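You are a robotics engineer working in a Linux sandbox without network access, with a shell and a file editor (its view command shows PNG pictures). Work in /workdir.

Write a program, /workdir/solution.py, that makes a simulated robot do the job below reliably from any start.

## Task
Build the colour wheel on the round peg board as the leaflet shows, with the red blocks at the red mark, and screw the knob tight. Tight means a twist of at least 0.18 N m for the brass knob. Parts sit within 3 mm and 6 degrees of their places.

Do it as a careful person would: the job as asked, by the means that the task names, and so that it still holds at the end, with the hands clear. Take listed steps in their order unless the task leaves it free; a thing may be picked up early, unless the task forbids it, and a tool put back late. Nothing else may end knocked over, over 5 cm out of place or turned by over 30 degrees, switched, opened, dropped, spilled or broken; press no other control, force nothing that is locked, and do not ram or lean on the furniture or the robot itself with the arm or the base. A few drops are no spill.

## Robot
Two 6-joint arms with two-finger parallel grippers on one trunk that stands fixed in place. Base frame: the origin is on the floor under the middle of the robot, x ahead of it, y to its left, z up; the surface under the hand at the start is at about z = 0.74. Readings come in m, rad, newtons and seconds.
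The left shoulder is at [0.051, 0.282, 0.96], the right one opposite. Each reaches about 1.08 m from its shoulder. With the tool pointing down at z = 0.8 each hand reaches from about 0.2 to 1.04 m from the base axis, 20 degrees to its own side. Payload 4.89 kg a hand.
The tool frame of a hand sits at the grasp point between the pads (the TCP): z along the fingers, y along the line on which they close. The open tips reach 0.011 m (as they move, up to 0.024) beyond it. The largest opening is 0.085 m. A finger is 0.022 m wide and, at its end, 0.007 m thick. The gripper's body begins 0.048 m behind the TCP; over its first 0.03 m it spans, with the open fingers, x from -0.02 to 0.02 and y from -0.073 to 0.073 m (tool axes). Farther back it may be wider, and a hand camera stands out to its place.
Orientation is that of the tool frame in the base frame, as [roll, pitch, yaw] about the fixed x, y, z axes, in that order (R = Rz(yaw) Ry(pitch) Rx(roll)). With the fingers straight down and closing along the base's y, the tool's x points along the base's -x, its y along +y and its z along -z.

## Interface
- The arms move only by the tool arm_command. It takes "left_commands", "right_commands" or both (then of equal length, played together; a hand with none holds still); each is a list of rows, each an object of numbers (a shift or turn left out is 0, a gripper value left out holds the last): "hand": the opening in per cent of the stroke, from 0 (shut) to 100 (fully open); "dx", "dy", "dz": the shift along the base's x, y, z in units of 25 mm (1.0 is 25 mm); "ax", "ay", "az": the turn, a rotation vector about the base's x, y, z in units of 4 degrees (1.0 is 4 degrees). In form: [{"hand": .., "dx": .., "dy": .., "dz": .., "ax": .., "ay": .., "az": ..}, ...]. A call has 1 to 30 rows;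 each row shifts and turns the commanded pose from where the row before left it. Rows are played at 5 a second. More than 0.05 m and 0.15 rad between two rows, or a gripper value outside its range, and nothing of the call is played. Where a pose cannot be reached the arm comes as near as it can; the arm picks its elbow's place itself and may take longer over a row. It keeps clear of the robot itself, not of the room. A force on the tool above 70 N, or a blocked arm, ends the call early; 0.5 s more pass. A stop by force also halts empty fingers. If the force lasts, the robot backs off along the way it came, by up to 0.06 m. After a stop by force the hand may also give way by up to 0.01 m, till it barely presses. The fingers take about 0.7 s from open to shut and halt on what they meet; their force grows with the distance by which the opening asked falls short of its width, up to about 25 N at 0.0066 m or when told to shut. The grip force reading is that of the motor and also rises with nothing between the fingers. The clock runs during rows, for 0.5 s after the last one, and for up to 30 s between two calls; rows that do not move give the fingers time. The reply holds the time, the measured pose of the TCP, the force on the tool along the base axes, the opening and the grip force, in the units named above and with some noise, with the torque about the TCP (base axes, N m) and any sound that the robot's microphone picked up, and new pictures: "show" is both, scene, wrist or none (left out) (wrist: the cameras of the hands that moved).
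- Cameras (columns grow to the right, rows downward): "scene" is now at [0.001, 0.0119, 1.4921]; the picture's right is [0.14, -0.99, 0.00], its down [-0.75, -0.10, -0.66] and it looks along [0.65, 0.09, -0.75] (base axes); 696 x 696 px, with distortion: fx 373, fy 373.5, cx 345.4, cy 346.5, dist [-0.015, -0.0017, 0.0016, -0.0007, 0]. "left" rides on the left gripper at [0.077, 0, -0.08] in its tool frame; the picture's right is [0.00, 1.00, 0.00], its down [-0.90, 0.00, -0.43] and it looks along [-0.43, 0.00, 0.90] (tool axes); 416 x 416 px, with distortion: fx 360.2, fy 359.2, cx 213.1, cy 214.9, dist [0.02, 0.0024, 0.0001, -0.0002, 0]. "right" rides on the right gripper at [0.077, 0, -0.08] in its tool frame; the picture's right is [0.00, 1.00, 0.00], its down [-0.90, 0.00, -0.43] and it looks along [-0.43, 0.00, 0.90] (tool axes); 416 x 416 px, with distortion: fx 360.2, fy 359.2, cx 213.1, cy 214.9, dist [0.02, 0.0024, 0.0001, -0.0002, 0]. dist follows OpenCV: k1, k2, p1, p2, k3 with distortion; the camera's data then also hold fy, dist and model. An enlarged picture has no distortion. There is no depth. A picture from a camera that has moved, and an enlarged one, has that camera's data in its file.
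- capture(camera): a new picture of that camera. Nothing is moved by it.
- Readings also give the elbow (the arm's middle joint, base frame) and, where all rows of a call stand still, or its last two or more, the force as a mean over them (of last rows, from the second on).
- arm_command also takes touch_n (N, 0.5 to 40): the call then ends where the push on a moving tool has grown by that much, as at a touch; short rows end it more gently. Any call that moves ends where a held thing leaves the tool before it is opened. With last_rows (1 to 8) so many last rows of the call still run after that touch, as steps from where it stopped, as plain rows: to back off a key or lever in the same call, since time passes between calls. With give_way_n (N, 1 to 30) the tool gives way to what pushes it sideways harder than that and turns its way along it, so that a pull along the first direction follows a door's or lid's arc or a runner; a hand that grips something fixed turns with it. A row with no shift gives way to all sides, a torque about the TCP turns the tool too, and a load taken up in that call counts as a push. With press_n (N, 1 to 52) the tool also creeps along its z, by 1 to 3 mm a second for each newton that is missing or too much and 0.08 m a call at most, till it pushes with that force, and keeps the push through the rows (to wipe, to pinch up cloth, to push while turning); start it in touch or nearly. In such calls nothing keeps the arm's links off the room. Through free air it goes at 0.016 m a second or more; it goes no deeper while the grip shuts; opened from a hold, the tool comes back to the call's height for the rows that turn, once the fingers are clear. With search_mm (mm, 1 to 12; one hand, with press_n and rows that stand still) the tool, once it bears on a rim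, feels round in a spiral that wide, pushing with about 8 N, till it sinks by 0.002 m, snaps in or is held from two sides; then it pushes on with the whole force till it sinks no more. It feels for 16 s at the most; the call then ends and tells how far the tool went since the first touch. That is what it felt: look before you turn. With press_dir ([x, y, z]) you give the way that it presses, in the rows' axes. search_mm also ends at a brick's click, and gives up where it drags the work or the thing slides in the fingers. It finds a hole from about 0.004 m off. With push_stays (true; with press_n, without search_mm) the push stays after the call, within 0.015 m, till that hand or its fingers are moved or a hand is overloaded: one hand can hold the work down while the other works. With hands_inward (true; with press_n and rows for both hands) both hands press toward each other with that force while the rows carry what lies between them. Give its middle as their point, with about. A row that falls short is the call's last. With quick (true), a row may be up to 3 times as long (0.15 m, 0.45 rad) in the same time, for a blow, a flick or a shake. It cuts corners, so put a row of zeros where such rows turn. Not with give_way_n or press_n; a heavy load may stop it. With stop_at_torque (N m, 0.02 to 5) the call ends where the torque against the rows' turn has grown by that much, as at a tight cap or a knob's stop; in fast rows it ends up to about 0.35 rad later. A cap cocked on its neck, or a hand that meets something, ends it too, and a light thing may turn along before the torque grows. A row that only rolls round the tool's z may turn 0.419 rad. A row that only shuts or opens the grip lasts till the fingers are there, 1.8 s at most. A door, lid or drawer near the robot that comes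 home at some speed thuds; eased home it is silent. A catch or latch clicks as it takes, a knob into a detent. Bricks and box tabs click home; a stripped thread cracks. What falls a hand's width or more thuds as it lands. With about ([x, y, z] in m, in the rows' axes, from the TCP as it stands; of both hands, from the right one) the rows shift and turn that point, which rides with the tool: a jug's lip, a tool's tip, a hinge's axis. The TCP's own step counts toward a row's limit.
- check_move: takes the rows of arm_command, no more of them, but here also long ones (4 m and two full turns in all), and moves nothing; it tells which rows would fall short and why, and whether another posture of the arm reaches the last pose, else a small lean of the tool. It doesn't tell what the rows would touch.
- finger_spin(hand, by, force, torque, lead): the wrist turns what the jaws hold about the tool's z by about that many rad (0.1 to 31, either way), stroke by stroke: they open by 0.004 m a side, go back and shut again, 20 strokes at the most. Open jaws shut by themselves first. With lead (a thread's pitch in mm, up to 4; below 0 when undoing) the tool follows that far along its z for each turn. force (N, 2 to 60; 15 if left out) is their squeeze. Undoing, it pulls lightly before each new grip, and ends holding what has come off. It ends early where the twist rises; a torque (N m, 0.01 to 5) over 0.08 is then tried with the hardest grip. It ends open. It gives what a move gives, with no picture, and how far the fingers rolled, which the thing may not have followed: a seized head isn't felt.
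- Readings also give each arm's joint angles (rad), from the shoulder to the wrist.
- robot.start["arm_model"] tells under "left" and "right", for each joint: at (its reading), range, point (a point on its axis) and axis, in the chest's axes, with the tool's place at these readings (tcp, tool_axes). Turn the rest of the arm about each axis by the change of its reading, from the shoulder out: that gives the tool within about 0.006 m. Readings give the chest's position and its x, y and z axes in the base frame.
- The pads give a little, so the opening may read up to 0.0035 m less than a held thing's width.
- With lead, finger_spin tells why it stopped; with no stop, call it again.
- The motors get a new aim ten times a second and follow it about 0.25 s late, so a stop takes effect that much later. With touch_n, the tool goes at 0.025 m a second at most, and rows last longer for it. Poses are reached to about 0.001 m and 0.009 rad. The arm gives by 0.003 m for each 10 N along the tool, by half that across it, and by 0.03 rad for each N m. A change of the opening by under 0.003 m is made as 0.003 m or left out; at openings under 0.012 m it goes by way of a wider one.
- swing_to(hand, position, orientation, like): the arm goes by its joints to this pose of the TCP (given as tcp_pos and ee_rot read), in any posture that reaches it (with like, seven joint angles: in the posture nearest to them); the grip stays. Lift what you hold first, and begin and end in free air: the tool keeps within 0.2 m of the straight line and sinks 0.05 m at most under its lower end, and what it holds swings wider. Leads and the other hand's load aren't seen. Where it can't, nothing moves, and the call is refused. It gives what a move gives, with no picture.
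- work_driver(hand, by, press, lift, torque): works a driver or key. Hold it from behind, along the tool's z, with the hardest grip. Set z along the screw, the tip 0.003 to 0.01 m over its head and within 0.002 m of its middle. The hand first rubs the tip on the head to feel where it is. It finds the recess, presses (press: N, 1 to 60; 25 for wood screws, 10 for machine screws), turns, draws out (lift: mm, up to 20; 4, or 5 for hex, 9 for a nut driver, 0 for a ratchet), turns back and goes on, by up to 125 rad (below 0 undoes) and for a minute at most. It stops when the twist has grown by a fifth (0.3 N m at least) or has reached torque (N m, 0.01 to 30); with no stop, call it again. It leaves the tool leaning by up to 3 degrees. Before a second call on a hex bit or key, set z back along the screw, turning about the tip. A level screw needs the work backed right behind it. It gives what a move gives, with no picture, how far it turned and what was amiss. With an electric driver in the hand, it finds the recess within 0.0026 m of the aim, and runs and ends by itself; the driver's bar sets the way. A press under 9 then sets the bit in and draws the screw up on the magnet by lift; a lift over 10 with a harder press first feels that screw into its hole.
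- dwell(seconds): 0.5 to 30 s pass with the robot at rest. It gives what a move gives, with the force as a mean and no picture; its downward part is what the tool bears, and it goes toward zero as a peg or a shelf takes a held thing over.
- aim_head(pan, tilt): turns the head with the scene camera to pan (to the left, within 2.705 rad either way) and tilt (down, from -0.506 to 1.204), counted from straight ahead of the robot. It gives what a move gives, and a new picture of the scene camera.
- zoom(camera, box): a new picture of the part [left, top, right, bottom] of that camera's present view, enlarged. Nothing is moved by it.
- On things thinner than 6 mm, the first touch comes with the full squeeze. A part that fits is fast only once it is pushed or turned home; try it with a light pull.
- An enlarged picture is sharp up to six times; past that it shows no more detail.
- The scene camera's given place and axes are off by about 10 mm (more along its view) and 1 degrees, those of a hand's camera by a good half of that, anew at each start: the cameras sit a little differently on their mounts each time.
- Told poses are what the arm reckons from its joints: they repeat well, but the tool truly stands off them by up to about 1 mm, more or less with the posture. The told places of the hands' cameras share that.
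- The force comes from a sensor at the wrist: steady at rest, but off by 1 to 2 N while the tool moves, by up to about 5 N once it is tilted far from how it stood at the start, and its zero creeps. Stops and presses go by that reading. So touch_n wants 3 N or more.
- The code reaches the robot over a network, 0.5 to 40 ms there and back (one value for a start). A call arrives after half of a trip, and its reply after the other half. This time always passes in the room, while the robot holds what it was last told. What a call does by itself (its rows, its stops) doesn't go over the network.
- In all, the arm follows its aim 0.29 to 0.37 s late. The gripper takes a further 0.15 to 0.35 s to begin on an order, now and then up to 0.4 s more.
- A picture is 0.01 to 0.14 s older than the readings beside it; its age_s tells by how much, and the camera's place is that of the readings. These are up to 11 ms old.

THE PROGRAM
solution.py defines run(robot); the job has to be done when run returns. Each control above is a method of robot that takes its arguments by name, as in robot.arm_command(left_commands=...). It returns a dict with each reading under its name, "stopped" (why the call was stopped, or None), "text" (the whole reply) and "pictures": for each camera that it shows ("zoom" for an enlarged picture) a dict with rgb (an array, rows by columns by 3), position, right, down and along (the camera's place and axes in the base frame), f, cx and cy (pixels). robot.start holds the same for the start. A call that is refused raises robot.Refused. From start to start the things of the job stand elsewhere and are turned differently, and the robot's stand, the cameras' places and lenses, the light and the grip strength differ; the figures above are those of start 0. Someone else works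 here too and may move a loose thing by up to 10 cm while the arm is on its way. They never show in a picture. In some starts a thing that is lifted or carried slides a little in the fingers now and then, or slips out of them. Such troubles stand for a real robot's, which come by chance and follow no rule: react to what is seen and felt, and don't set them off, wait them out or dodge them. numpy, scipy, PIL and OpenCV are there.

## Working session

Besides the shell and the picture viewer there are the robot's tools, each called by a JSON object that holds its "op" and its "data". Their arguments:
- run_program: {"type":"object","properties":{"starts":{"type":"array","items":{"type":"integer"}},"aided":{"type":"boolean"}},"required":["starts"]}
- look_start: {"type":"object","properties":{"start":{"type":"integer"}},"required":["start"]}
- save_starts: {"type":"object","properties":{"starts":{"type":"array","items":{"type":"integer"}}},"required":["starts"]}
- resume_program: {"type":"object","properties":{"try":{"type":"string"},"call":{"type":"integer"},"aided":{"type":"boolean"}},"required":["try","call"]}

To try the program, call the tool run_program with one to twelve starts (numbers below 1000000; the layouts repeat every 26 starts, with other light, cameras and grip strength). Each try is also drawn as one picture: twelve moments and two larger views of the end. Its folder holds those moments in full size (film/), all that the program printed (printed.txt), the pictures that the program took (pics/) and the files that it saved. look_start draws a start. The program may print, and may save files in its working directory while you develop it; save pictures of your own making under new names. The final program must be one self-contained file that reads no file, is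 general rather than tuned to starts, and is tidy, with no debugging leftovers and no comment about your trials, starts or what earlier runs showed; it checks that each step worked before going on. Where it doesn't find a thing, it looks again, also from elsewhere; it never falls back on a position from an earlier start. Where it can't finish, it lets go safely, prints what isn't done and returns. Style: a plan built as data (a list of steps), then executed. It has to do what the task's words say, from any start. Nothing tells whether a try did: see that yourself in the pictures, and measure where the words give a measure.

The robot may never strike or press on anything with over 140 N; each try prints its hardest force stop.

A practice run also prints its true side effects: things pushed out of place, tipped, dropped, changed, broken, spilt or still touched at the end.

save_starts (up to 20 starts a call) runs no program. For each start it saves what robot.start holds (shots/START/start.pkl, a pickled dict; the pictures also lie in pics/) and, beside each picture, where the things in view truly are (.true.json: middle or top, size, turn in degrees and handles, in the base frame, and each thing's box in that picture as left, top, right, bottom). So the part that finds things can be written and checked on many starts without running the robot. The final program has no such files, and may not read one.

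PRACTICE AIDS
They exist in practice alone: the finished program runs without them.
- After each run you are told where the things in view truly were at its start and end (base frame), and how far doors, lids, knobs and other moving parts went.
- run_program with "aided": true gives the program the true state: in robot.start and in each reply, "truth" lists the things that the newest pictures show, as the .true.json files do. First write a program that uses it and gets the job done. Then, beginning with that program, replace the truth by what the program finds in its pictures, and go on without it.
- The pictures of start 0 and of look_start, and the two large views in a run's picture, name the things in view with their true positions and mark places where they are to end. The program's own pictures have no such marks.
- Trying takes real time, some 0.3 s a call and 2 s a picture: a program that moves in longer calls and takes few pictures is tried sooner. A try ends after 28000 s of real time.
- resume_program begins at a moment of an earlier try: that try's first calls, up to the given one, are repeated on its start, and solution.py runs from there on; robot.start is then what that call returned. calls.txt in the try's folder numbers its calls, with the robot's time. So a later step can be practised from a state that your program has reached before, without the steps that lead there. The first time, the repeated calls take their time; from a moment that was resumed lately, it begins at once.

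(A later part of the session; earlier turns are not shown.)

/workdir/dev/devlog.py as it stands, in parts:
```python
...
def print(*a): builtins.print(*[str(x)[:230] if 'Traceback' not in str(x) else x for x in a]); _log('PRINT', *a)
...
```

```bash
cd /workdir/dev && cat p2_vision.py p4_find.py
```

```text
# ---------------------------------------------------------------- pictures

class View:
    """A picture, the place of its camera and the robot's own bodies in front of it."""

    def __init__(self, picture, mount, screens=(), white=0j):
        self.rgb = picture["rgb"].astype(np.float32)
        u, _, v = np.linalg.svd(np.array([picture[k] for k in ("right", "down", "along")]).T)
        self.told = pose(picture["position"], u @ v)
        self.frame = self.told @ mount
        self.focal = np.array([picture["f"], picture.get("fy", picture["f"])])
        self.centre = np.array([picture["cx"], picture["cy"]])
        self.bend = np.asarray(picture.get("dist", np.zeros(5)), float)
        self.screens = list(screens)
        self.white = white
        logs = np.log(self.rgb + 100)
        self.contrast = 170 * (logs - 0.6 * logs.mean(2, keepdims=True))
        self.logs = np.log(cv2.GaussianBlur(self.rgb, (0, 0), 1.0) + 6)
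        slopes = np.diff(cv2.GaussianBlur(self.contrast, (0, 0), 1.0), axis=0)
        self.grain = max(1.0, 3 * np.median(norm(slopes, axis=-1)))

    @property
    def eye(self):
        return self.frame[:3, 3]

    @cached_property
    def uncovered(self):
        """Which pixels the hand leaves free."""
        mask = np.pad(np.ones(np.subtract(self.rgb.shape[:2], 2), np.uint8), 1)
        for solid, frame in self.screens:
            cv2.fillConvexPoly(mask, self.outline(solid, frame), 0)
        return cv2.erode(mask, np.ones((5, 5))) > 0

    def remounted(self, mount):
        self.frame = self.told @ mount
        return self

    def tint(self, logs):
        """Colours as complex numbers: the angle is the hue, the size its strength."""
        return logs @ np.exp(2j * np.pi / 3 * np.arange(3)) - self.white

    def colours(self, points):
        """The brightness and the tint with which these points show."""
        logs = sample(self.logs, self.project(points))
        return logs.mean(-1), self.tint(logs)

    def outline(self, solid, frame):
        return cv2.convexHull(self.project(apply(frame, solid.corners)).round().astype(np.int32))

    def pixels(self, points):
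        """Where points that are given in the camera's frame show in the picture."""
        depth = np.maximum(points[..., 2], 0.01)
        x, y = np.clip(points[..., 0] / depth, -2, 2), np.clip(points[..., 1] / depth, -2, 2)
        k1, k2, p1, p2 = self.bend[:4]
        r = x * x + y * y
        gain = 1 + r * (k1 + r * k2)
        return np.stack([x * gain + 2 * p1 * x * y + p2 * (r + 2 * x * x),
                         y * gain + 2 * p2 * x * y + p1 * (r + 2 * y * y)], -1) * self.focal + self.centre

    def project(self, points):
        return self.pixels(apply(inv(self.frame), points))

    def inside(self, pixels, border=0):
        return ((pixels >= border) & (pixels <= len(self.rgb) - 1 - border)).all(-1)

    def faces(self, points):
        """Whether the camera is near enough to the points, and high enough over them, to judge them."""
        return (norm(self.eye - points, axis=-1) < 0.45) & (unit(self.eye - points)[..., 2] > 0.65)

    def sees(self, points, bodies=(), border=3):
        """Which points lie in the picture and behind neither the hand nor the bodies."""
        seen = self.inside(self.project(points), border)
        for group, margin in ((self.screens, 2.5 * MM), (bodies, -0.4 * MM)):
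            for solid, frame in group:
                back = inv(frame)
                seen[seen] = ~solid.hides(apply(back, self.eye), apply(back, points[seen]), margin)
        return seen


def sample(image, pixels):
    """The image's values between its pixels."""
    rows = pixels.reshape(len(pixels), -1, 2).astype(np.float32)
    values = cv2.remap(image, rows[..., 0], rows[..., 1], cv2.INTER_LINEAR, borderMode=cv2.BORDER_REPLICATE)
    return values.reshape(*pixels.shape[:-1], -1)


def visible_edges(view, edges, frame, bodies=()):
    """The edge points that should show, their pixels and the edges' normals in the picture."""
    sight = unit(apply(inv(frame), view.eye) - edges[:, 0])
    one, other = (edges[:, 2] * sight).sum(1), (edges[:, 3] * sight).sum(1)
    bend = (edges[:, 2] * edges[:, 3]).sum(1)
    crease = (np.minimum(one, other) > 0.12) & ((bend < 0.8) | (bend > 0.9999))
    edges = edges[((one > 0) != (other > 0)) | crease]
    edges = edges[view.sees(apply(frame, edges[:, 0]), bodies, border=6)]
    pixels = view.project(apply(frame, edges[:, 0]))
    along = unit(view.project(apply(frame, edges[:, 0] + 0.1 * MM * edges[:, 1])) - pixels)
    return edges[:, 0], pixels, along[:, ::-1] * (1, -1)


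def nearest_steps(view, pixels, normals, reach):
    """How far along each normal the clearest step in colour lies, and how clear it is."""
    if not len(pixels):
        return np.zeros(0), np.zeros(0)
    offsets = np.arange(-np.ceil(reach) - 1.5, np.ceil(reach) + 1.6, 0.5)
    along = normals[:, ::-1] * (-1, 1)
    grid = (pixels[:, None, None] + offsets[:, None, None] * normals[:, None, None]
            + np.arange(-2, 3)[:, None] * along[:, None, None])
    profile = sample(view.contrast, grid).mean(2)
    slope = norm(profile[:, 4:] + profile[:, 3:-1] - profile[:, 1:-3] - profile[:, :-4], axis=-1) / 3
    before, here, after, offsets = slope[:, :-2], slope[:, 1:-1], slope[:, 2:], offsets[3:-3]
    peaks = here * (here >= before) * (here > after)
    best = np.argmax(np.sqrt(peaks) / (1 + 0.5 * (offsets / reach) ** 2), 1)
    a, b, c, strength = (values[np.arange(len(best)), best] for values in (before, here, after, peaks))
    return offsets[best] + np.clip(0.25 * (a - c) / np.minimum(a - 2 * b + c, -1e-6), -0.25, 0.25), strength


@dataclass
class Fit:
    values: np.ndarray
    count: int              # the edge points that lie within a pixel of a step in colour
    support: float          # their share of all that should show
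    rough_support: float    # the share within two pixels
    frame: np.ndarray = None


def fit_edges(scenes, place, spreads, reaches):
    """Adjusts some values until the models' edges lie on those of the pictures.

    A scene is (view, edges, bodies in the way). place(values) gives a camera
    pose and a model pose for each scene. spreads tells how far each value is
    expected to lie from zero, and reaches how far, in pixels, each round looks.
    """
    spreads = np.asarray(spreads, float)
    values = np.zeros(len(spreads))
    for reach in reaches:
        found = []
        for (view, edges, bodies), (camera, frame) in zip(scenes, place(values)):
            view.frame = camera
            points, pixels, normals = visible_edges(view, edges, frame, bodies)
            offsets, strength = nearest_steps(view, pixels, normals, reach)
            found.append((view, points, pixels + offsets[:, None] * normals, normals, strength / view.grain))
        trust = np.clip(np.concatenate([item[-1] for item in found]) - 0.7, 0, 3) / 3

        def misses(trial):
            return np.concatenate([((view.pixels(apply(inv(camera) @ frame, points)) - pixels) * normals).sum(1)
                                   for (view, points, pixels, normals, _), (camera, frame)
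                                   in zip(found, place(trial))])

        miss = misses(values)
        slopes = np.stack([misses(values + step) - miss for step in np.diag(spreads) * 0.01], 1) * 100
        scale, change = max(0.45, reach / 4), np.zeros(len(values))
        for width in (3, 2, 1, 1, 1):
            weights = trust / (1 + ((miss + slopes @ change) / (width * scale)) ** 2) ** 2 / (3 * scale) ** 2
            change = -np.linalg.solve((slopes.T * weights) @ slopes + np.eye(len(values)),
                                      (slopes.T * weights) @ miss + values / spreads)
        values = values + change * spreads
    for (view, _, _), (camera, _) in zip(scenes, place(values)):
        view.frame = camera
    close, near = (np.count_nonzero((abs(miss + slopes @ change) < limit) & (trust > 0.1)) for limit in (1, 2))
    return Fit(values, close, close / max(len(trust), 1), near / max(len(trust), 1))


def fit_pose(views, edges, guess, spreads, reaches, bodies=(), pivot=None):
    """Fits one model's pose. The spreads are for shifts and turns in the pivot's frame, or its own."""
    free = np.flatnonzero(spreads)
    cameras = [view.frame for view in views]
    pivot = guess if pivot is None else pivot

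    def moved(values):
        change = np.zeros(6)
        change[free] = values
        return pivot @ nudge(change) @ inv(pivot) @ guess

    fit = fit_edges([(view, edges, bodies) for view in views],
                    lambda values: [(camera, moved(values)) for camera in cameras], np.asarray(spreads)[free], reaches)
    fit.frame = moved(fit.values)
    return fit


# ---------------------------------------------------------------- finding things in a picture

# For each round of a search: the share of poses that is kept, the size of a brood and its spread.
SEARCH_ROUNDS = ((1, 1, 0.3), (0.04, 6, 0.25), (0.015, 12, 0.2), (0.007, 20, 0.16),
                 (0.004, 30, 0.13), (0.002, 40, 0.1), (0.002, 40, 0.08))


def level_grid(low, high, z, pitch):
    x, y = np.meshgrid(np.arange(low[0], high[0], pitch), np.arange(low[1], high[1], pitch), indexing="ij")
    return np.stack([x, y, np.full_like(x, z)], -1)


def of_hue(tints, hues, strengths, slack=0):
    """Which tints lie within these ranges of hue and of strength."""
    near = (np.angle(tints, deg=True) - hues[0] + slack) % 360 < hues[1] - hues[0] + 2 * slack
    return near & (abs(tints) > strengths[0]) & (abs(tints) < strengths[1])


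def white_of(views, points):
    """A camera's colour cast, from points most of which lie on the grey table."""
    tints = np.concatenate([view.colours(points)[1][view.sees(points)] + view.white for view in views])
    tints = tints[abs(tints) <= np.percentile(abs(tints), 70)]
    return np.median(tints.real) + 1j * np.median(tints.imag)


def find_rim(view, z):
    """How well the best place for the board's round wooden rim fits the picture, and that place."""
    pitch = 3 * MM
    grid = level_grid((0.4, -0.8), (1.3, 0.8), z, pitch)
    wood = of_hue(view.colours(grid)[1], WOOD_HUES, (0.25, 0.95)) - 0.3
    wood = wood * view.sees(grid.reshape(-1, 3)).reshape(wood.shape)
    out = norm(np.mgrid[-50:51, -50:51], axis=0) * pitch - BOARD_RADIUS
    inner, outer = (out < 0) & (out > -15 * MM), (out > 0) & (out < 24 * MM)
    score = cv2.filter2D(wood, -1, inner / inner.sum() - outer / outer.sum(), borderType=cv2.BORDER_CONSTANT)
    return score.max(), grid[np.unravel_index(score.argmax(), score.shape)]


def colour_matches(view, boards, seated=()):
    """For each pose of the board, how many spots on the red mark and on the seated blocks show their colour."""
    probes = [((x * MM, y * MM, 0), WHEEL["red"]) for x in (102, 107, 112, 117) for y in (-10, 0, 10)]
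    probes += [(part.seat[:3, 3] + part.kind.height * UP, part.hues) for part in seated if not part.kind.is_round] * 3
    spots, hues = (np.array(column) for column in zip(*probes))
    points = apply_each(np.array(boards), spots)
    return (of_hue(view.colours(points)[1], hues.T, (0.2, 9), slack=4) & view.sees(points)).sum(1)


def shows_mark(view, board):
    return colour_matches(view, [board])[0] >= 4


def find_board(views, z, seated=()):
    """The board's rough pose, from its rim, the red mark and the blocks on it; or None."""
    yaws = np.arange(180) * 2 * DEG
    middles, votes = [], np.zeros(len(yaws))
    for view in views:
        score, middle = find_rim(view, z)
        if score > (0.2 if seated else 0.45):
            votes += colour_matches(view, [flat(*middle, yaw) for yaw in yaws], seated)
            middles.append(middle)
    if not middles:
        return None
    votes = ndimage.uniform_filter1d(votes, 7, mode="wrap")
    return flat(*np.median(middles, axis=0), np.angle(np.exp(1j * yaws[votes >= 0.85 * votes.max()]).sum()))


def rough_mount(views, z):
    """The shift of a camera from its told place with which its pictures show the board in one size and place."""
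    def rims(depth):
        return [find_rim(view.remounted(pose(depth * UP)), z) for view in views]

    depth = max(np.arange(-40, 41, 8) * MM, key=lambda depth: sum(score for score, _ in rims(depth)))
    middles = np.array([middle[:2] for _, middle in rims(depth)])
    slopes = np.vstack([np.hstack([np.eye(2), -view.told[:2, :2]]) for view in views])
    return pose((*np.linalg.lstsq(slopes, middles.ravel(), rcond=None)[0][2:], depth))


def in_sight(view, part, frame, bodies=()):
    """The share of a part that the picture can show."""
    return view.sees(apply(frame, part.kind.solid.corners), bodies).mean()


def looks_like(view, part, frame, bodies=()):
    """Whether a part at this pose shows that part's colour."""
    kind, middle = part.kind, part.middle(frame)
    inner = middle + 0.7 * (apply(frame, kind.solid.skin[::3]) - middle)
    inner = inner[view.sees(inner, bodies)]
    if len(inner) < 8:
        return False
    light, tints = view.colours(inner)
    if not kind.is_bored:
        return of_hue(tints, part.hues, kind.strengths).mean() > 0.45
    around = view.colours(middle + ring(kind.solid.radius + 20 * MM, 0))[0]
    shade = np.exp(np.percentile(light, 65) - np.median(around))
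    return np.median(abs(tints)) < kind.strengths[1] and kind.shades[0] < shade < kind.shades[1]


def confirm(views, part, guess, bodies=(), reaches=(7, 4, 2, 1.5)):
    """The fit of a part that lies near the guess, or None if the pictures do not bear it out."""
    kind = part.kind
    spreads = (8 * MM, 8 * MM, 0, 0, 0, 0 if kind.is_round and tilt_of(guess) < DEG else 10 * DEG)
    fit = fit_pose(views, kind.solid.edges, guess, spreads, reaches, bodies, pose(part.middle(guess)))
    return fit if fit.support > (0.45 if kind.is_round else 0.6) and fit.count >= 20 else None


class Clues:
    """What one picture shows of one part: its colour, the steps in colour and the dark holes."""

    def __init__(self, view, part):
        self.view, self.kind = view, part.kind
        tints, light = view.tint(view.logs), view.logs.mean(2)
        weak, strong = part.kind.strengths
        colour = cv2.GaussianBlur(view.contrast, (0, 0), 1.0)
        if part.kind.is_bored:
            # Grey parts differ little from the table, and a disc's upright face may be in shade.
            grey = (abs(tints) < strong) & view.uncovered
            shade = np.exp(light - np.percentile(light[grey], 65)) if grey.any() else light
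            like = 1.0 * (grey & (shade > part.kind.shades[0]) & (shade < part.kind.shades[1]))
            may_be = np.maximum(like, 0.8 * grey * (part.kind is not HUB))
            steps = 1.0 * (norm(np.gradient(colour, axis=(0, 1)), axis=(0, 3)) > 2 + view.grain)
            likely = (like + 0.1 * may_be) * np.clip(cv2.GaussianBlur(steps, (0, 0), 10) / 0.1, 0.02, 1)
        else:
            like = may_be = likely = (0.5 * of_hue(tints, part.hues, (weak, 1.2 * strong))
                                      + 0.5 * of_hue(tints, part.hues, (0.7 * weak, 1.6 * strong), slack=6))
        self.like, self.may_be, self.likely = (cv2.GaussianBlur(image, (0, 0), 1.2).ravel()
                                               for image in (like, may_be, likely))
        self.colour, self.light, self.uncovered = colour.reshape(-1, 3), light.ravel(), view.uncovered.ravel()

    def index(self, pixels):
        size = len(self.view.rgb)
        return np.clip(pixels + 0.5, 0, size - 1).astype(int) @ (1, size)

    def likeness(self, points, unseen):
        spots = self.index(self.view.project(points))
        return np.where(self.uncovered[spots], self.likely[spots], unseen)

    def holes(self, frames):
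        """For each pose: above zero where its socket or bore shows dark, below zero where it should and does not."""
        local = inv(self.view.frame) @ frames
        scores = np.zeros(len(frames))
        for normal, mouth in self.kind.mouths:
            spots = self.index(self.view.pixels(apply_each(local, mouth)))
            depth = self.light[spots[:, 1:]].min(1) - self.light[spots[:, 0]]
            shows = (unit(inv(local)[:, :3, 3] - mouth[0]) @ normal > 0.25) & self.uncovered[spots[:, 0]]
            scores += shows * (np.clip(depth / 0.3, 0, 1) - 0.45)
        return scores

    def scores(self, frames, spread):
        """How well each pose's outline parts the right colour from another, and its holes show dark."""
        view, solid = self.view, self.kind.solid
        local = inv(view.frame) @ frames
        eyes = inv(local)[:, :3, 3]
        points, _, *normals = solid.edges[::3].transpose(1, 0, 2)
        one, other = (eyes @ normal.T > (normal * points).sum(1) for normal in normals)
        which, rows = np.nonzero(one != other)
        rim = view.pixels(apply_each(local, points)[which, rows])
        step = spread * (rim - view.pixels(apply_each(local, solid.middle[None]))[which, 0])
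        inner, outer = self.index(rim - step), self.index(rim + step)
        change = norm(self.colour[inner] - self.colour[outer], axis=1)
        each = self.may_be[inner] * (1 - 0.3 * self.like[outer]) * change / (change + 8)
        each = np.where(self.uncovered[inner] & self.uncovered[outer], each, 0.25)
        outlines = np.bincount(which, each, len(frames)) / np.bincount(which, minlength=len(frames)).clip(1)
        return outlines + 0.25 * self.holes(frames)


def right_way_up(views, part, frame):
    """The pose or its upturned twin: a block's socket tells them apart, and a bored part is alike either way."""
    twins = np.array([frame, frame @ part.kind.flip])
    if not part.kind.is_round:
        return twins[np.argmax(sum(Clues(view, part).holes(twins) for view in views))]
    return twins[int(part.kind.is_bored and frame[2, 2] < 0)]


def search_pose(views, part, middles, level, upright=False):
    """Poses about these middles in which the pictures may show the part, and their scores; the best first.

    Many poses are drawn at random. In each round the better ones are kept, and
    each gives way to the best of a brood of poses near it.
    """
    solid, dice = part.kind.solid, np.random.default_rng(0)
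    clues = [Clues(view, part) for view in views]
    unseen = 0.5 * (len(views) > 1)
    chances = np.prod([clue.likeness(middles, unseen) + 0.05 * unseen for clue in clues], 0)
    if chances.sum() < 3:
        return []
    count = 4000 if upright else 40000 // len(views)
    play = np.array([1, 1, 0, 0, 0, 1] if upright else [1] * 6)
    rests = np.array([laid(face) for face in part.kind.faces[:1 if upright else 6]])
    tips = dice.normal(size=(count, 3)) * dice.choice([0, 0.5], (count, 1)) * play[3:]
    axes = turns(dice.uniform(-np.pi, np.pi, (count, 1)) * UP) @ turns(tips) @ dice.choice(rests, count)
    frames = solid.posed(dice.choice(middles, count, p=chances / chances.sum()), axes, level)
    for share, brood, spread in SEARCH_ROUNDS:
        frames = np.repeat(frames[:max(round(share * count), 10)], brood, 0)
        moves = dice.normal(size=(len(frames), 6)) * spread * play
        moves[::brood] = 0
        frames = solid.posed(frames[:, :3] @ (*solid.middle, 1) + 0.011 * moves[:, :3],
                             turns(0.7 * moves[:, 3:]) @ frames[:, :3, :3], level)
        scores = np.mean([clue.scores(frames, spread) for clue in clues], 0)
        best = scores.reshape(-1, brood).argmax(1) + np.arange(0, len(frames), brood)
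        best = best[np.argsort(-scores[best])]
        frames, scores = frames[best], scores[best]
    return list(zip(frames, scores))


def find_held(view, solid, guess, pinch_point):
    """The pose of a body that may have slid and swung between the pads, or None.

    A swing hardly shows from the hand's camera, so it is believed only where it fits much better.
    """
    def fit_from(start, swing, reach=10):
        spreads = (3 * MM, 0.5 * MM, 3 * MM, 0.3 * DEG, swing, 0.3 * DEG)
        return fit_pose([view], solid.edges, start, spreads, (reach, 0.6 * reach, 3, 2, 1.5), pivot=pinch_point)

    def merit(fit):
        return fit.rough_support + 0.3 * fit.support - 0.8 * norm(rotvec(inv(guess) @ fit.frame))

    steady = max((fit_from(guess, 0.5 * DEG, reach) for reach in (4, 10)), key=merit)
    if steady.support > 0.85:
        return steady.frame
    fits = [fit_from(pinch_point @ nudge((x * MM, 0, z * MM, 0, swing * DEG, 0)) @ inv(pinch_point) @ guess, 6 * DEG)
            for x in (0, -6, 6) for z in (0, 6) for swing in (0, -12, 12, -25, 25)]
    best = max(fits, key=merit)
    best = best if merit(best) > merit(steady) + 0.15 else steady
    return best.frame if best.rough_support > 0.55 else None
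```

View /workdir/pics/m.png

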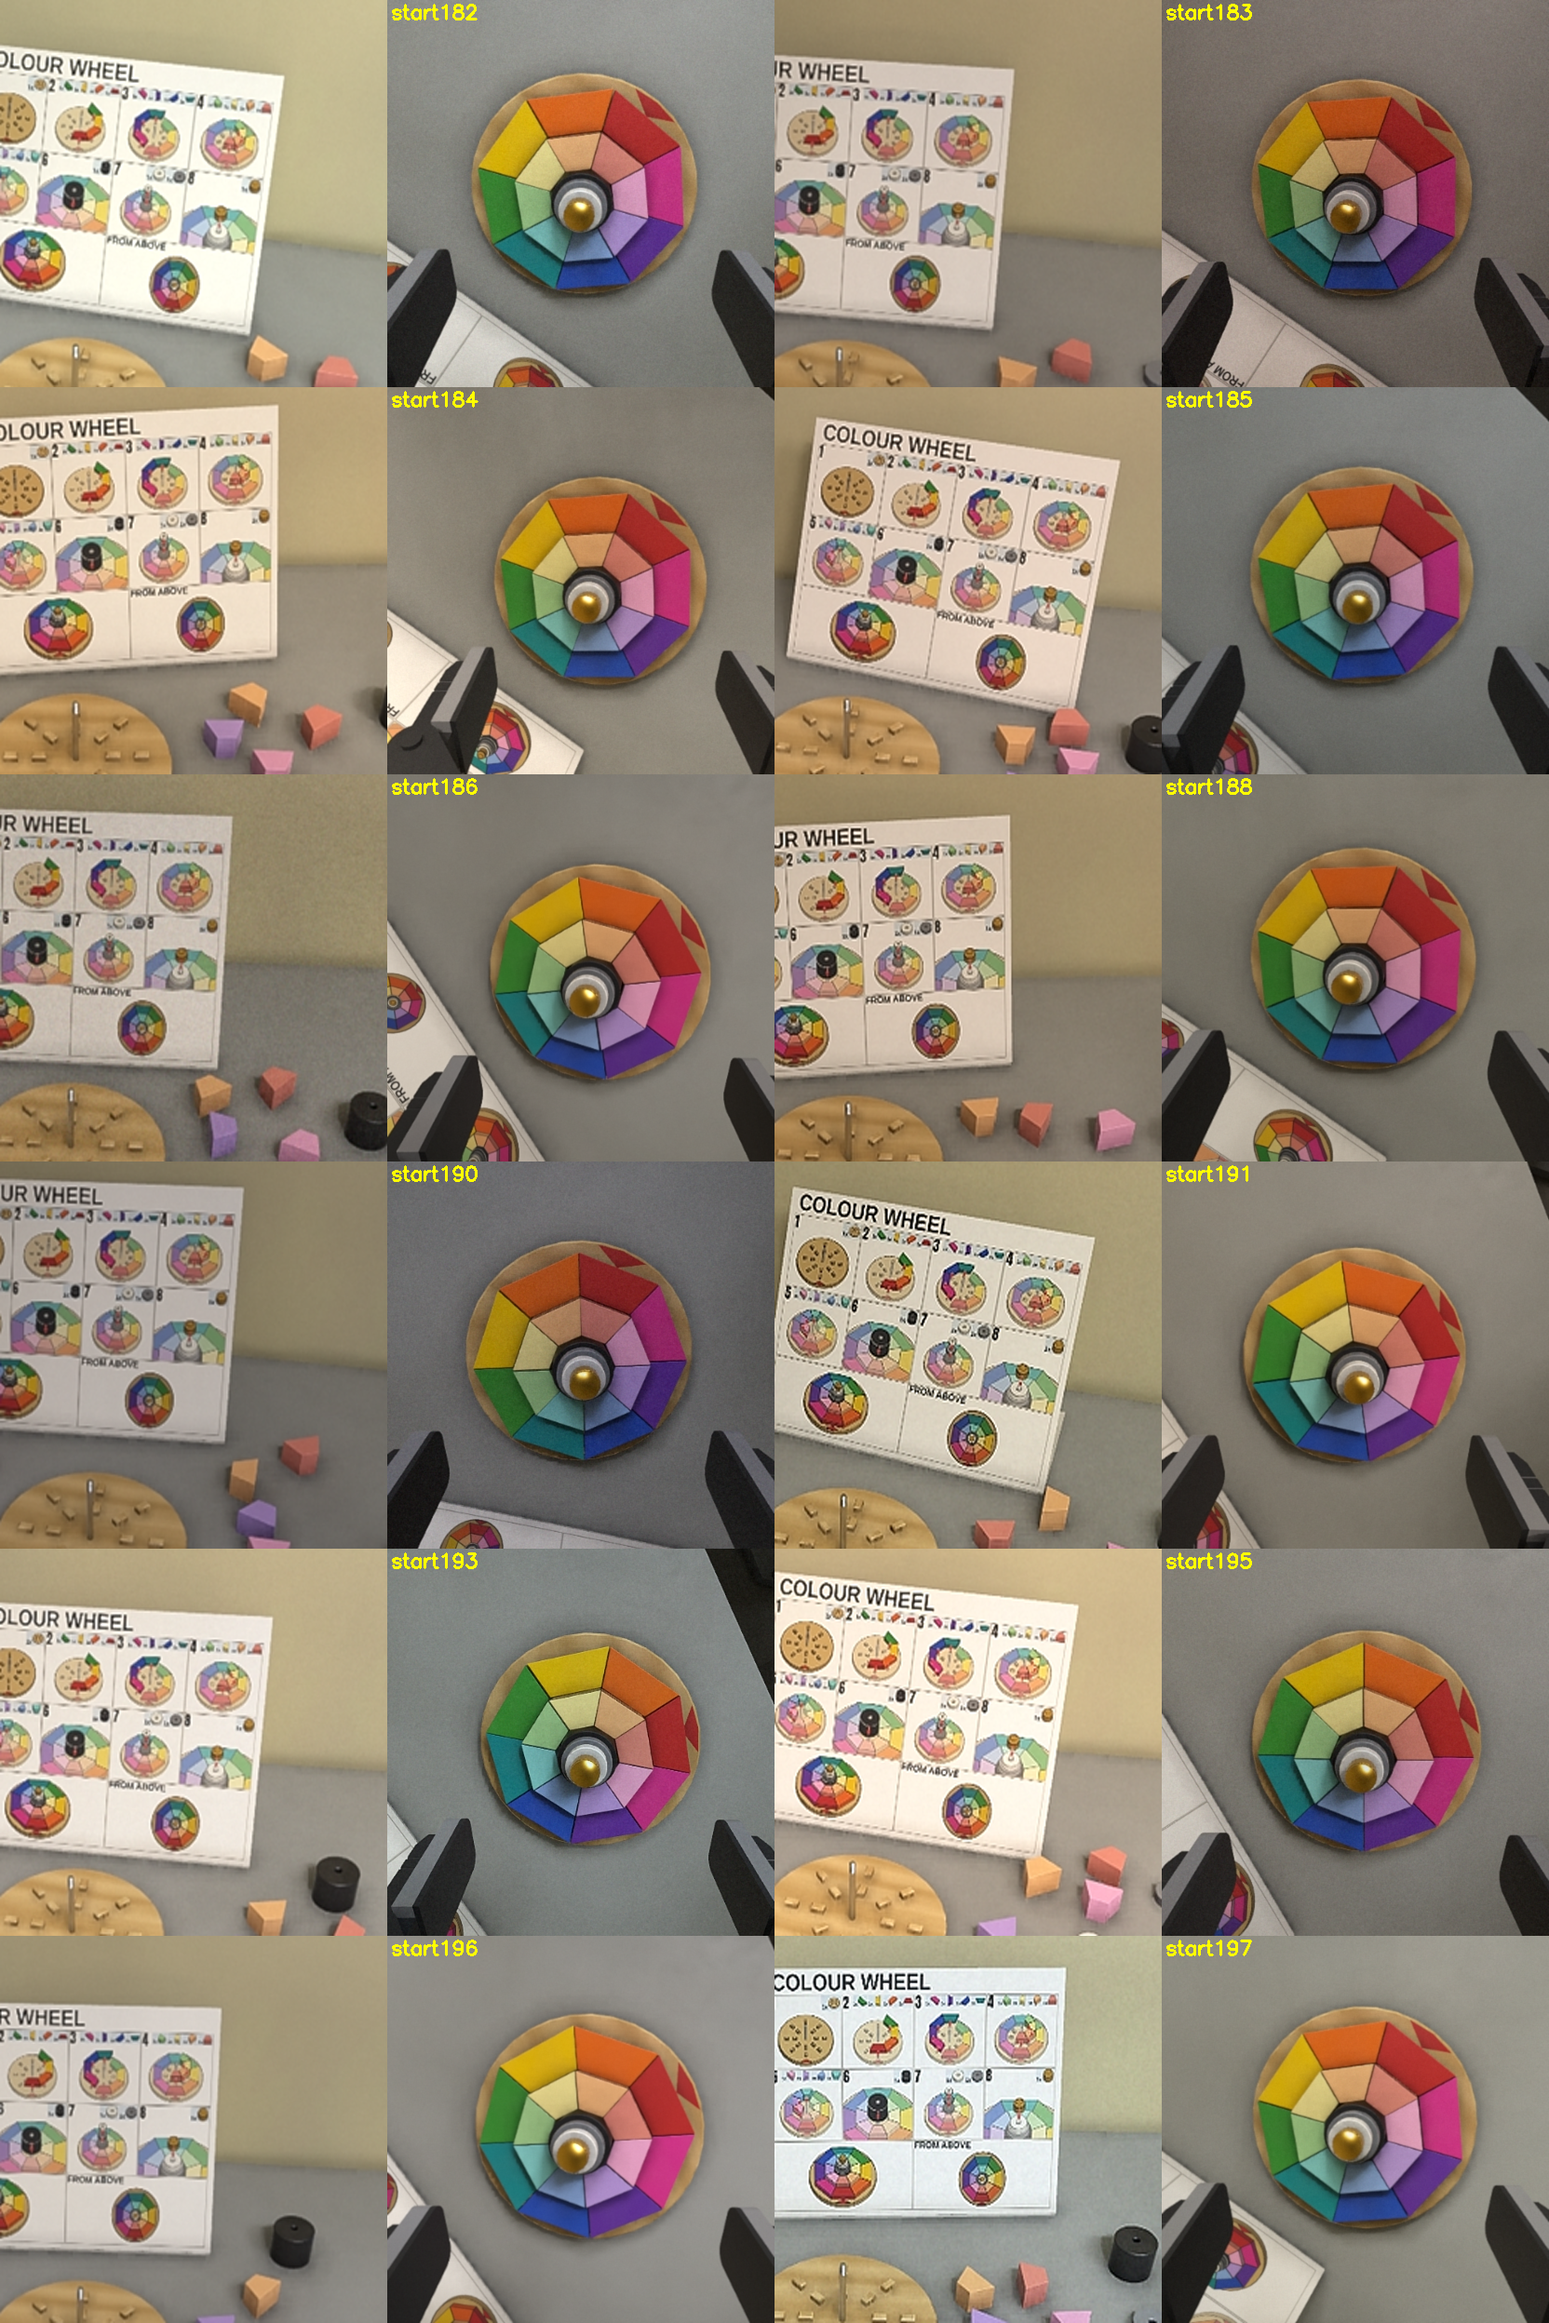

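```bash
cd /workdir/runs && awk -F'[][ ]' '$2>=283 && $2<=335' 037_start183/log.txt | cut -c1-210; echo; awk -F'[][ ]' '$2>=248 && $2<=270' 037_start197/log.txt | cut -c1-210
```

```text
[286 440s] TAKE pale teal block [779.85 -44.34 739.94] up+0 left +35/+0>+35/+0 w 32 to [0.9  0.17] cost 3 up+0
[295 456s]   hold True [-0.09 -0.53 -0.89] mm [ 0.   -0.   -0.01] deg gap 0.0319 sup 1.00
[295 456s]   board True [-0.26 -0.35  0.22] mm [ 0.    0.   -0.07] deg sup 0.96 n 320
[297 457s] STOP arm_command stopped in row 6 (left hand): the force on the tool changed by as much as was asked; the commanded pose now li [[0.8992, 0.1824, 0.837]]
[298 459s] TEXT ['the left tool went since the first touch: [0.0014, 0.0001, -0.0008]']
[299 477s]   astray left [-1.62 -0.39  3.99] mm [ 0.11 -0.18  0.75] deg slack 68
[299 477s]   insert False 33.0 mm F [1.9, 0.7, 0.8] aim-tool [ 0. -0. -0.] mm [0. 0. 0.] deg
[301 478s]   hold True [ 0.33  0.63 -2.49] mm [-0.02 -0.01 -0.01] deg gap 0.0319 sup 0.88
[301 478s]   board True [-0.16  0.15 -0.03] mm [0. 0. 0.] deg sup 0.94 n 308
[303 479s] STOP arm_command stopped in row 9 (left hand): the force on the tool changed by as much as was asked; the commanded pose now li [[0.8992, 0.1815, 0.8357]]
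[304 482s] TEXT ['the left tool went since the first touch: [0.0018, 0.0001, -0.0007]']
[304 499s]   astray left [-1.13 -1.57  0.43] mm [-0.59 -0.06  0.66] deg slack 71
[305 500s]   astray left [-0.52  0.23  4.96] mm [-0.3  -0.    0.42] deg slack 65
[305 500s]   insert False 32.6 mm F [1.6, 1.0, 0.5] aim-tool [-0.  0.  0.] mm [ 0. -0. -0.] deg
[307 501s]   hold True [ 0.14  0.43 -1.48] mm [-0.01 -0.01 -0.03] deg gap 0.0319 sup 0.68
[307 501s]   board True [-0.02  0.13  0.12] mm [ 0.    0.   -0.04] deg sup 0.92 n 305
[309 503s] STOP arm_command stopped in row 10 (left hand): the force on the tool changed by as much as was asked; the commanded pose now l [[0.8989, 0.1813, 0.8346]]
[310 505s] TEXT ['the left tool went since the first touch: [0.0014, -0.0006, -0.0002]']
[310 522s]   astray left [-0.16 -1.5   0.25] mm [-0.24 -0.51 -0.14] deg slack 69
[311 524s]   astray left [-1.43 -0.12  4.32] mm [ 0.12 -0.    0.75] deg slack 65
[311 524s]   insert False 32.7 mm F [2.3, 0.7, 1.1] aim-tool [-0.  0.  0.] mm [-0.  0.  0.] deg
[311 524s] PRINT fit the pale teal block: the pale teal block does not go in
[313 527s]   hold True [ 0.23 -0.19  0.1 ] mm [-0.01 -0.01 -0.02] deg gap 0.0325 sup 0.76
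[314 527s] STOP arm_command stopped in row 16 (left hand): the force on the tool changed by as much as was asked; the commanded pose now l [[0.72, 0.3676, 0.7925]]
[314 532s]   lost pale teal block
[319 538s] REFIND True rim 0.58 [853.   175.   760.45] [852.   175.25 760.45] 176.8 mark [12]
[321 540s]   glimpse pale teal block [718.5  355.39 761.43]
[327 547s] FOUND pale teal block 4 (array([719.81, 356.63, 755.44]), 'up+0')
[327 547s] TAKE pale teal block [719.81 356.63 739.94] up+0 left +35/+0>+35/+0 w 32 to [0.9  0.17] cost 3 up+0
[335 560s]   hold True [ 0.1  -0.06  0.27] mm [ 0.   -0.01  0.06] deg gap 0.0319 sup 1.00
[335 560s]   board True [-0.21 -0.31 -0.11] mm [ 0.    0.   -0.04] deg sup 0.93 n 298

[255 393s]   hold True [ 0.32  2.23 -0.92] mm [-0.37  0.03 -0.01] deg gap 0.032 sup 0.95
[255 393s]   board True [ 0.81  0.38 -0.24] mm [ 0.    0.   -0.16] deg sup 0.75 n 231
[257 394s] STOP arm_command stopped in row 6 (right hand): the force on the tool changed by as much as was asked; the commanded pose now l [[0.8272, 0.022, 0.8376]]
[258 396s] TEXT ['the right tool went since the first touch: [0.0008, 0.0015, -0.0007]']
[258 413s]   astray right [0.76 1.56 0.69] mm [0.59 0.17 0.84] deg slack 69
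[259 414s]   astray right [ 2.8  -0.08  3.62] mm [-0.56 -0.05 -0.8 ] deg slack 64
[259 414s]   insert False 32.2 mm F [0.2, -0.3, -1.1] aim-tool [0. 0. 0.] mm [ 0. -0.  0.] deg
[261 415s]   hold True [-0.22 -1.26 -0.23] mm [-2.72  0.02  0.05] deg gap 0.032 sup 0.84
[261 415s]   board True [-0.09 -0.11 -0.26] mm [ 0.  0. -0.] deg sup 0.77 n 245
[263 419s]   insert True 0.5 mm F [3.7, -2.4, -0.2] aim-tool [-1.24 -0.14  0.16] mm [ 0.04 -0.51  0.1 ] deg
[266 422s]   board True [-0.36 -0.   -0.36] mm [0.   0.   0.09] deg sup 0.85 n 410
[266 422s]   seat pale orange block True 1 sup 0.99 n 80 [ 0.18  0.01  0.    0.21  0.42 -0.03]
[266 422s] TAKE pale yellow block [ 702.85 -249.83  739.99] up+0 right -35/+0>-35/+0 w 32 to [0.87 0.  ] cost 4 up+0
```

```bash
cd /workdir/dev && cat p[0-9]_*.py > /tmp/final.py && python3 - <<'E'
import ast,re,collections
src=open('/tmp/final.py').read(); t=ast.parse(src)
words=collections.Counter(re.findall(r'[A-Za-z_]\w*',re.sub(r'""".*?"""','',src,flags=re.S)))
names=[]
for n in ast.walk(t):
    if isinstance(n,(ast.FunctionDef,ast.ClassDef)): names.append(n.name)
    if isinstance(n,(ast.Import,ast.ImportFrom)): names+= [a.asname or a.name for a in n.names]
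for n in t.body:
    if isinstance(n,ast.Assign): names+=[x.id for x in ast.walk(n.targets[0]) if isinstance(x,ast.Name)]
print('unused',[n for n in names if words[n]<2 and not n.startswith('__')])
for f in ast.walk(t):
    if isinstance(f,ast.FunctionDef):
        st={x.id for x in ast.walk(f) if isinstance(x,ast.Name) and isinstance(x.ctx,ast.Store)}|{a.arg for a in f.args.args}
        ld={x.id for x in ast.walk(f) if isinstance(x,ast.Name) and isinstance(x.ctx,ast.Load)}
        u=st-ld-{'_','self'}
        if u: print(f.name,u)
E
grep -n -i -E 'open\(|pickle|truth|debug|trial|start [0-9]|sleep' /tmp/final.py; grep -n '#' /tmp/final.py | grep -v -- '-----' | cut -c1-150
```

```text
unused ['run']
335:        def misses(trial):
338:                                   in zip(found, place(trial))])
311:    count: int              # the edge points that lie within a pixel of a step in colour
312:    support: float          # their share of all that should show
313:    rough_support: float    # the share within two pixels
377:THREAD_LENGTH = 7.5 * MM    # how far the knob goes down as it is screwed tight
379:# The board's frame lies on its top at the post, with x toward the red mark.
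393:    floor: float            # how near to its underside the fingertips may come
394:    strengths: tuple        # the range of its colour's strength
395:    shades: tuple = None    # for a bored part, the range of its brightness against the table's
403:        # The faces on which it can lie, as their normals with the underside first.
406:        # The middle of the mouth of each socket or bore, and four points around it.
419:# The leaflet's colours, anticlockwise from the red mark, with their ranges of hue in degrees.
423:# What goes on the post, with its hues and with its height over the board when it is put on.
433:    seat: np.ndarray            # its place in the board's frame
434:    frame: np.ndarray = None    # where it lies loose, if that is known
459:# For each round of a search: the share of poses that is kept, the size of a brood and its spread.
570:            # Grey parts differ little from the table, and a disc's upright face may be in shade.
698:        self.in_doubt = False   # after a mishap, till the board has been seen again
860:        # The place is found more surely than the turn, so a second search keeps to that place.
1119:        # Rows count from the commanded pose, which is never told, so aim is drawn toward the readings.
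1164:    tool: np.ndarray    # in the part's frame
1306:        # After a failure, chance has a say, so that the same grip is not tried again and again.
1503:# Distance and slant of the pictures in each round of a search over the table.
1505:# Roll, distance and slant of the pictures from which a hand camera's true place is found.
1508:# Roll and slant of the pictures in which a board that has been moved is looked for.
```

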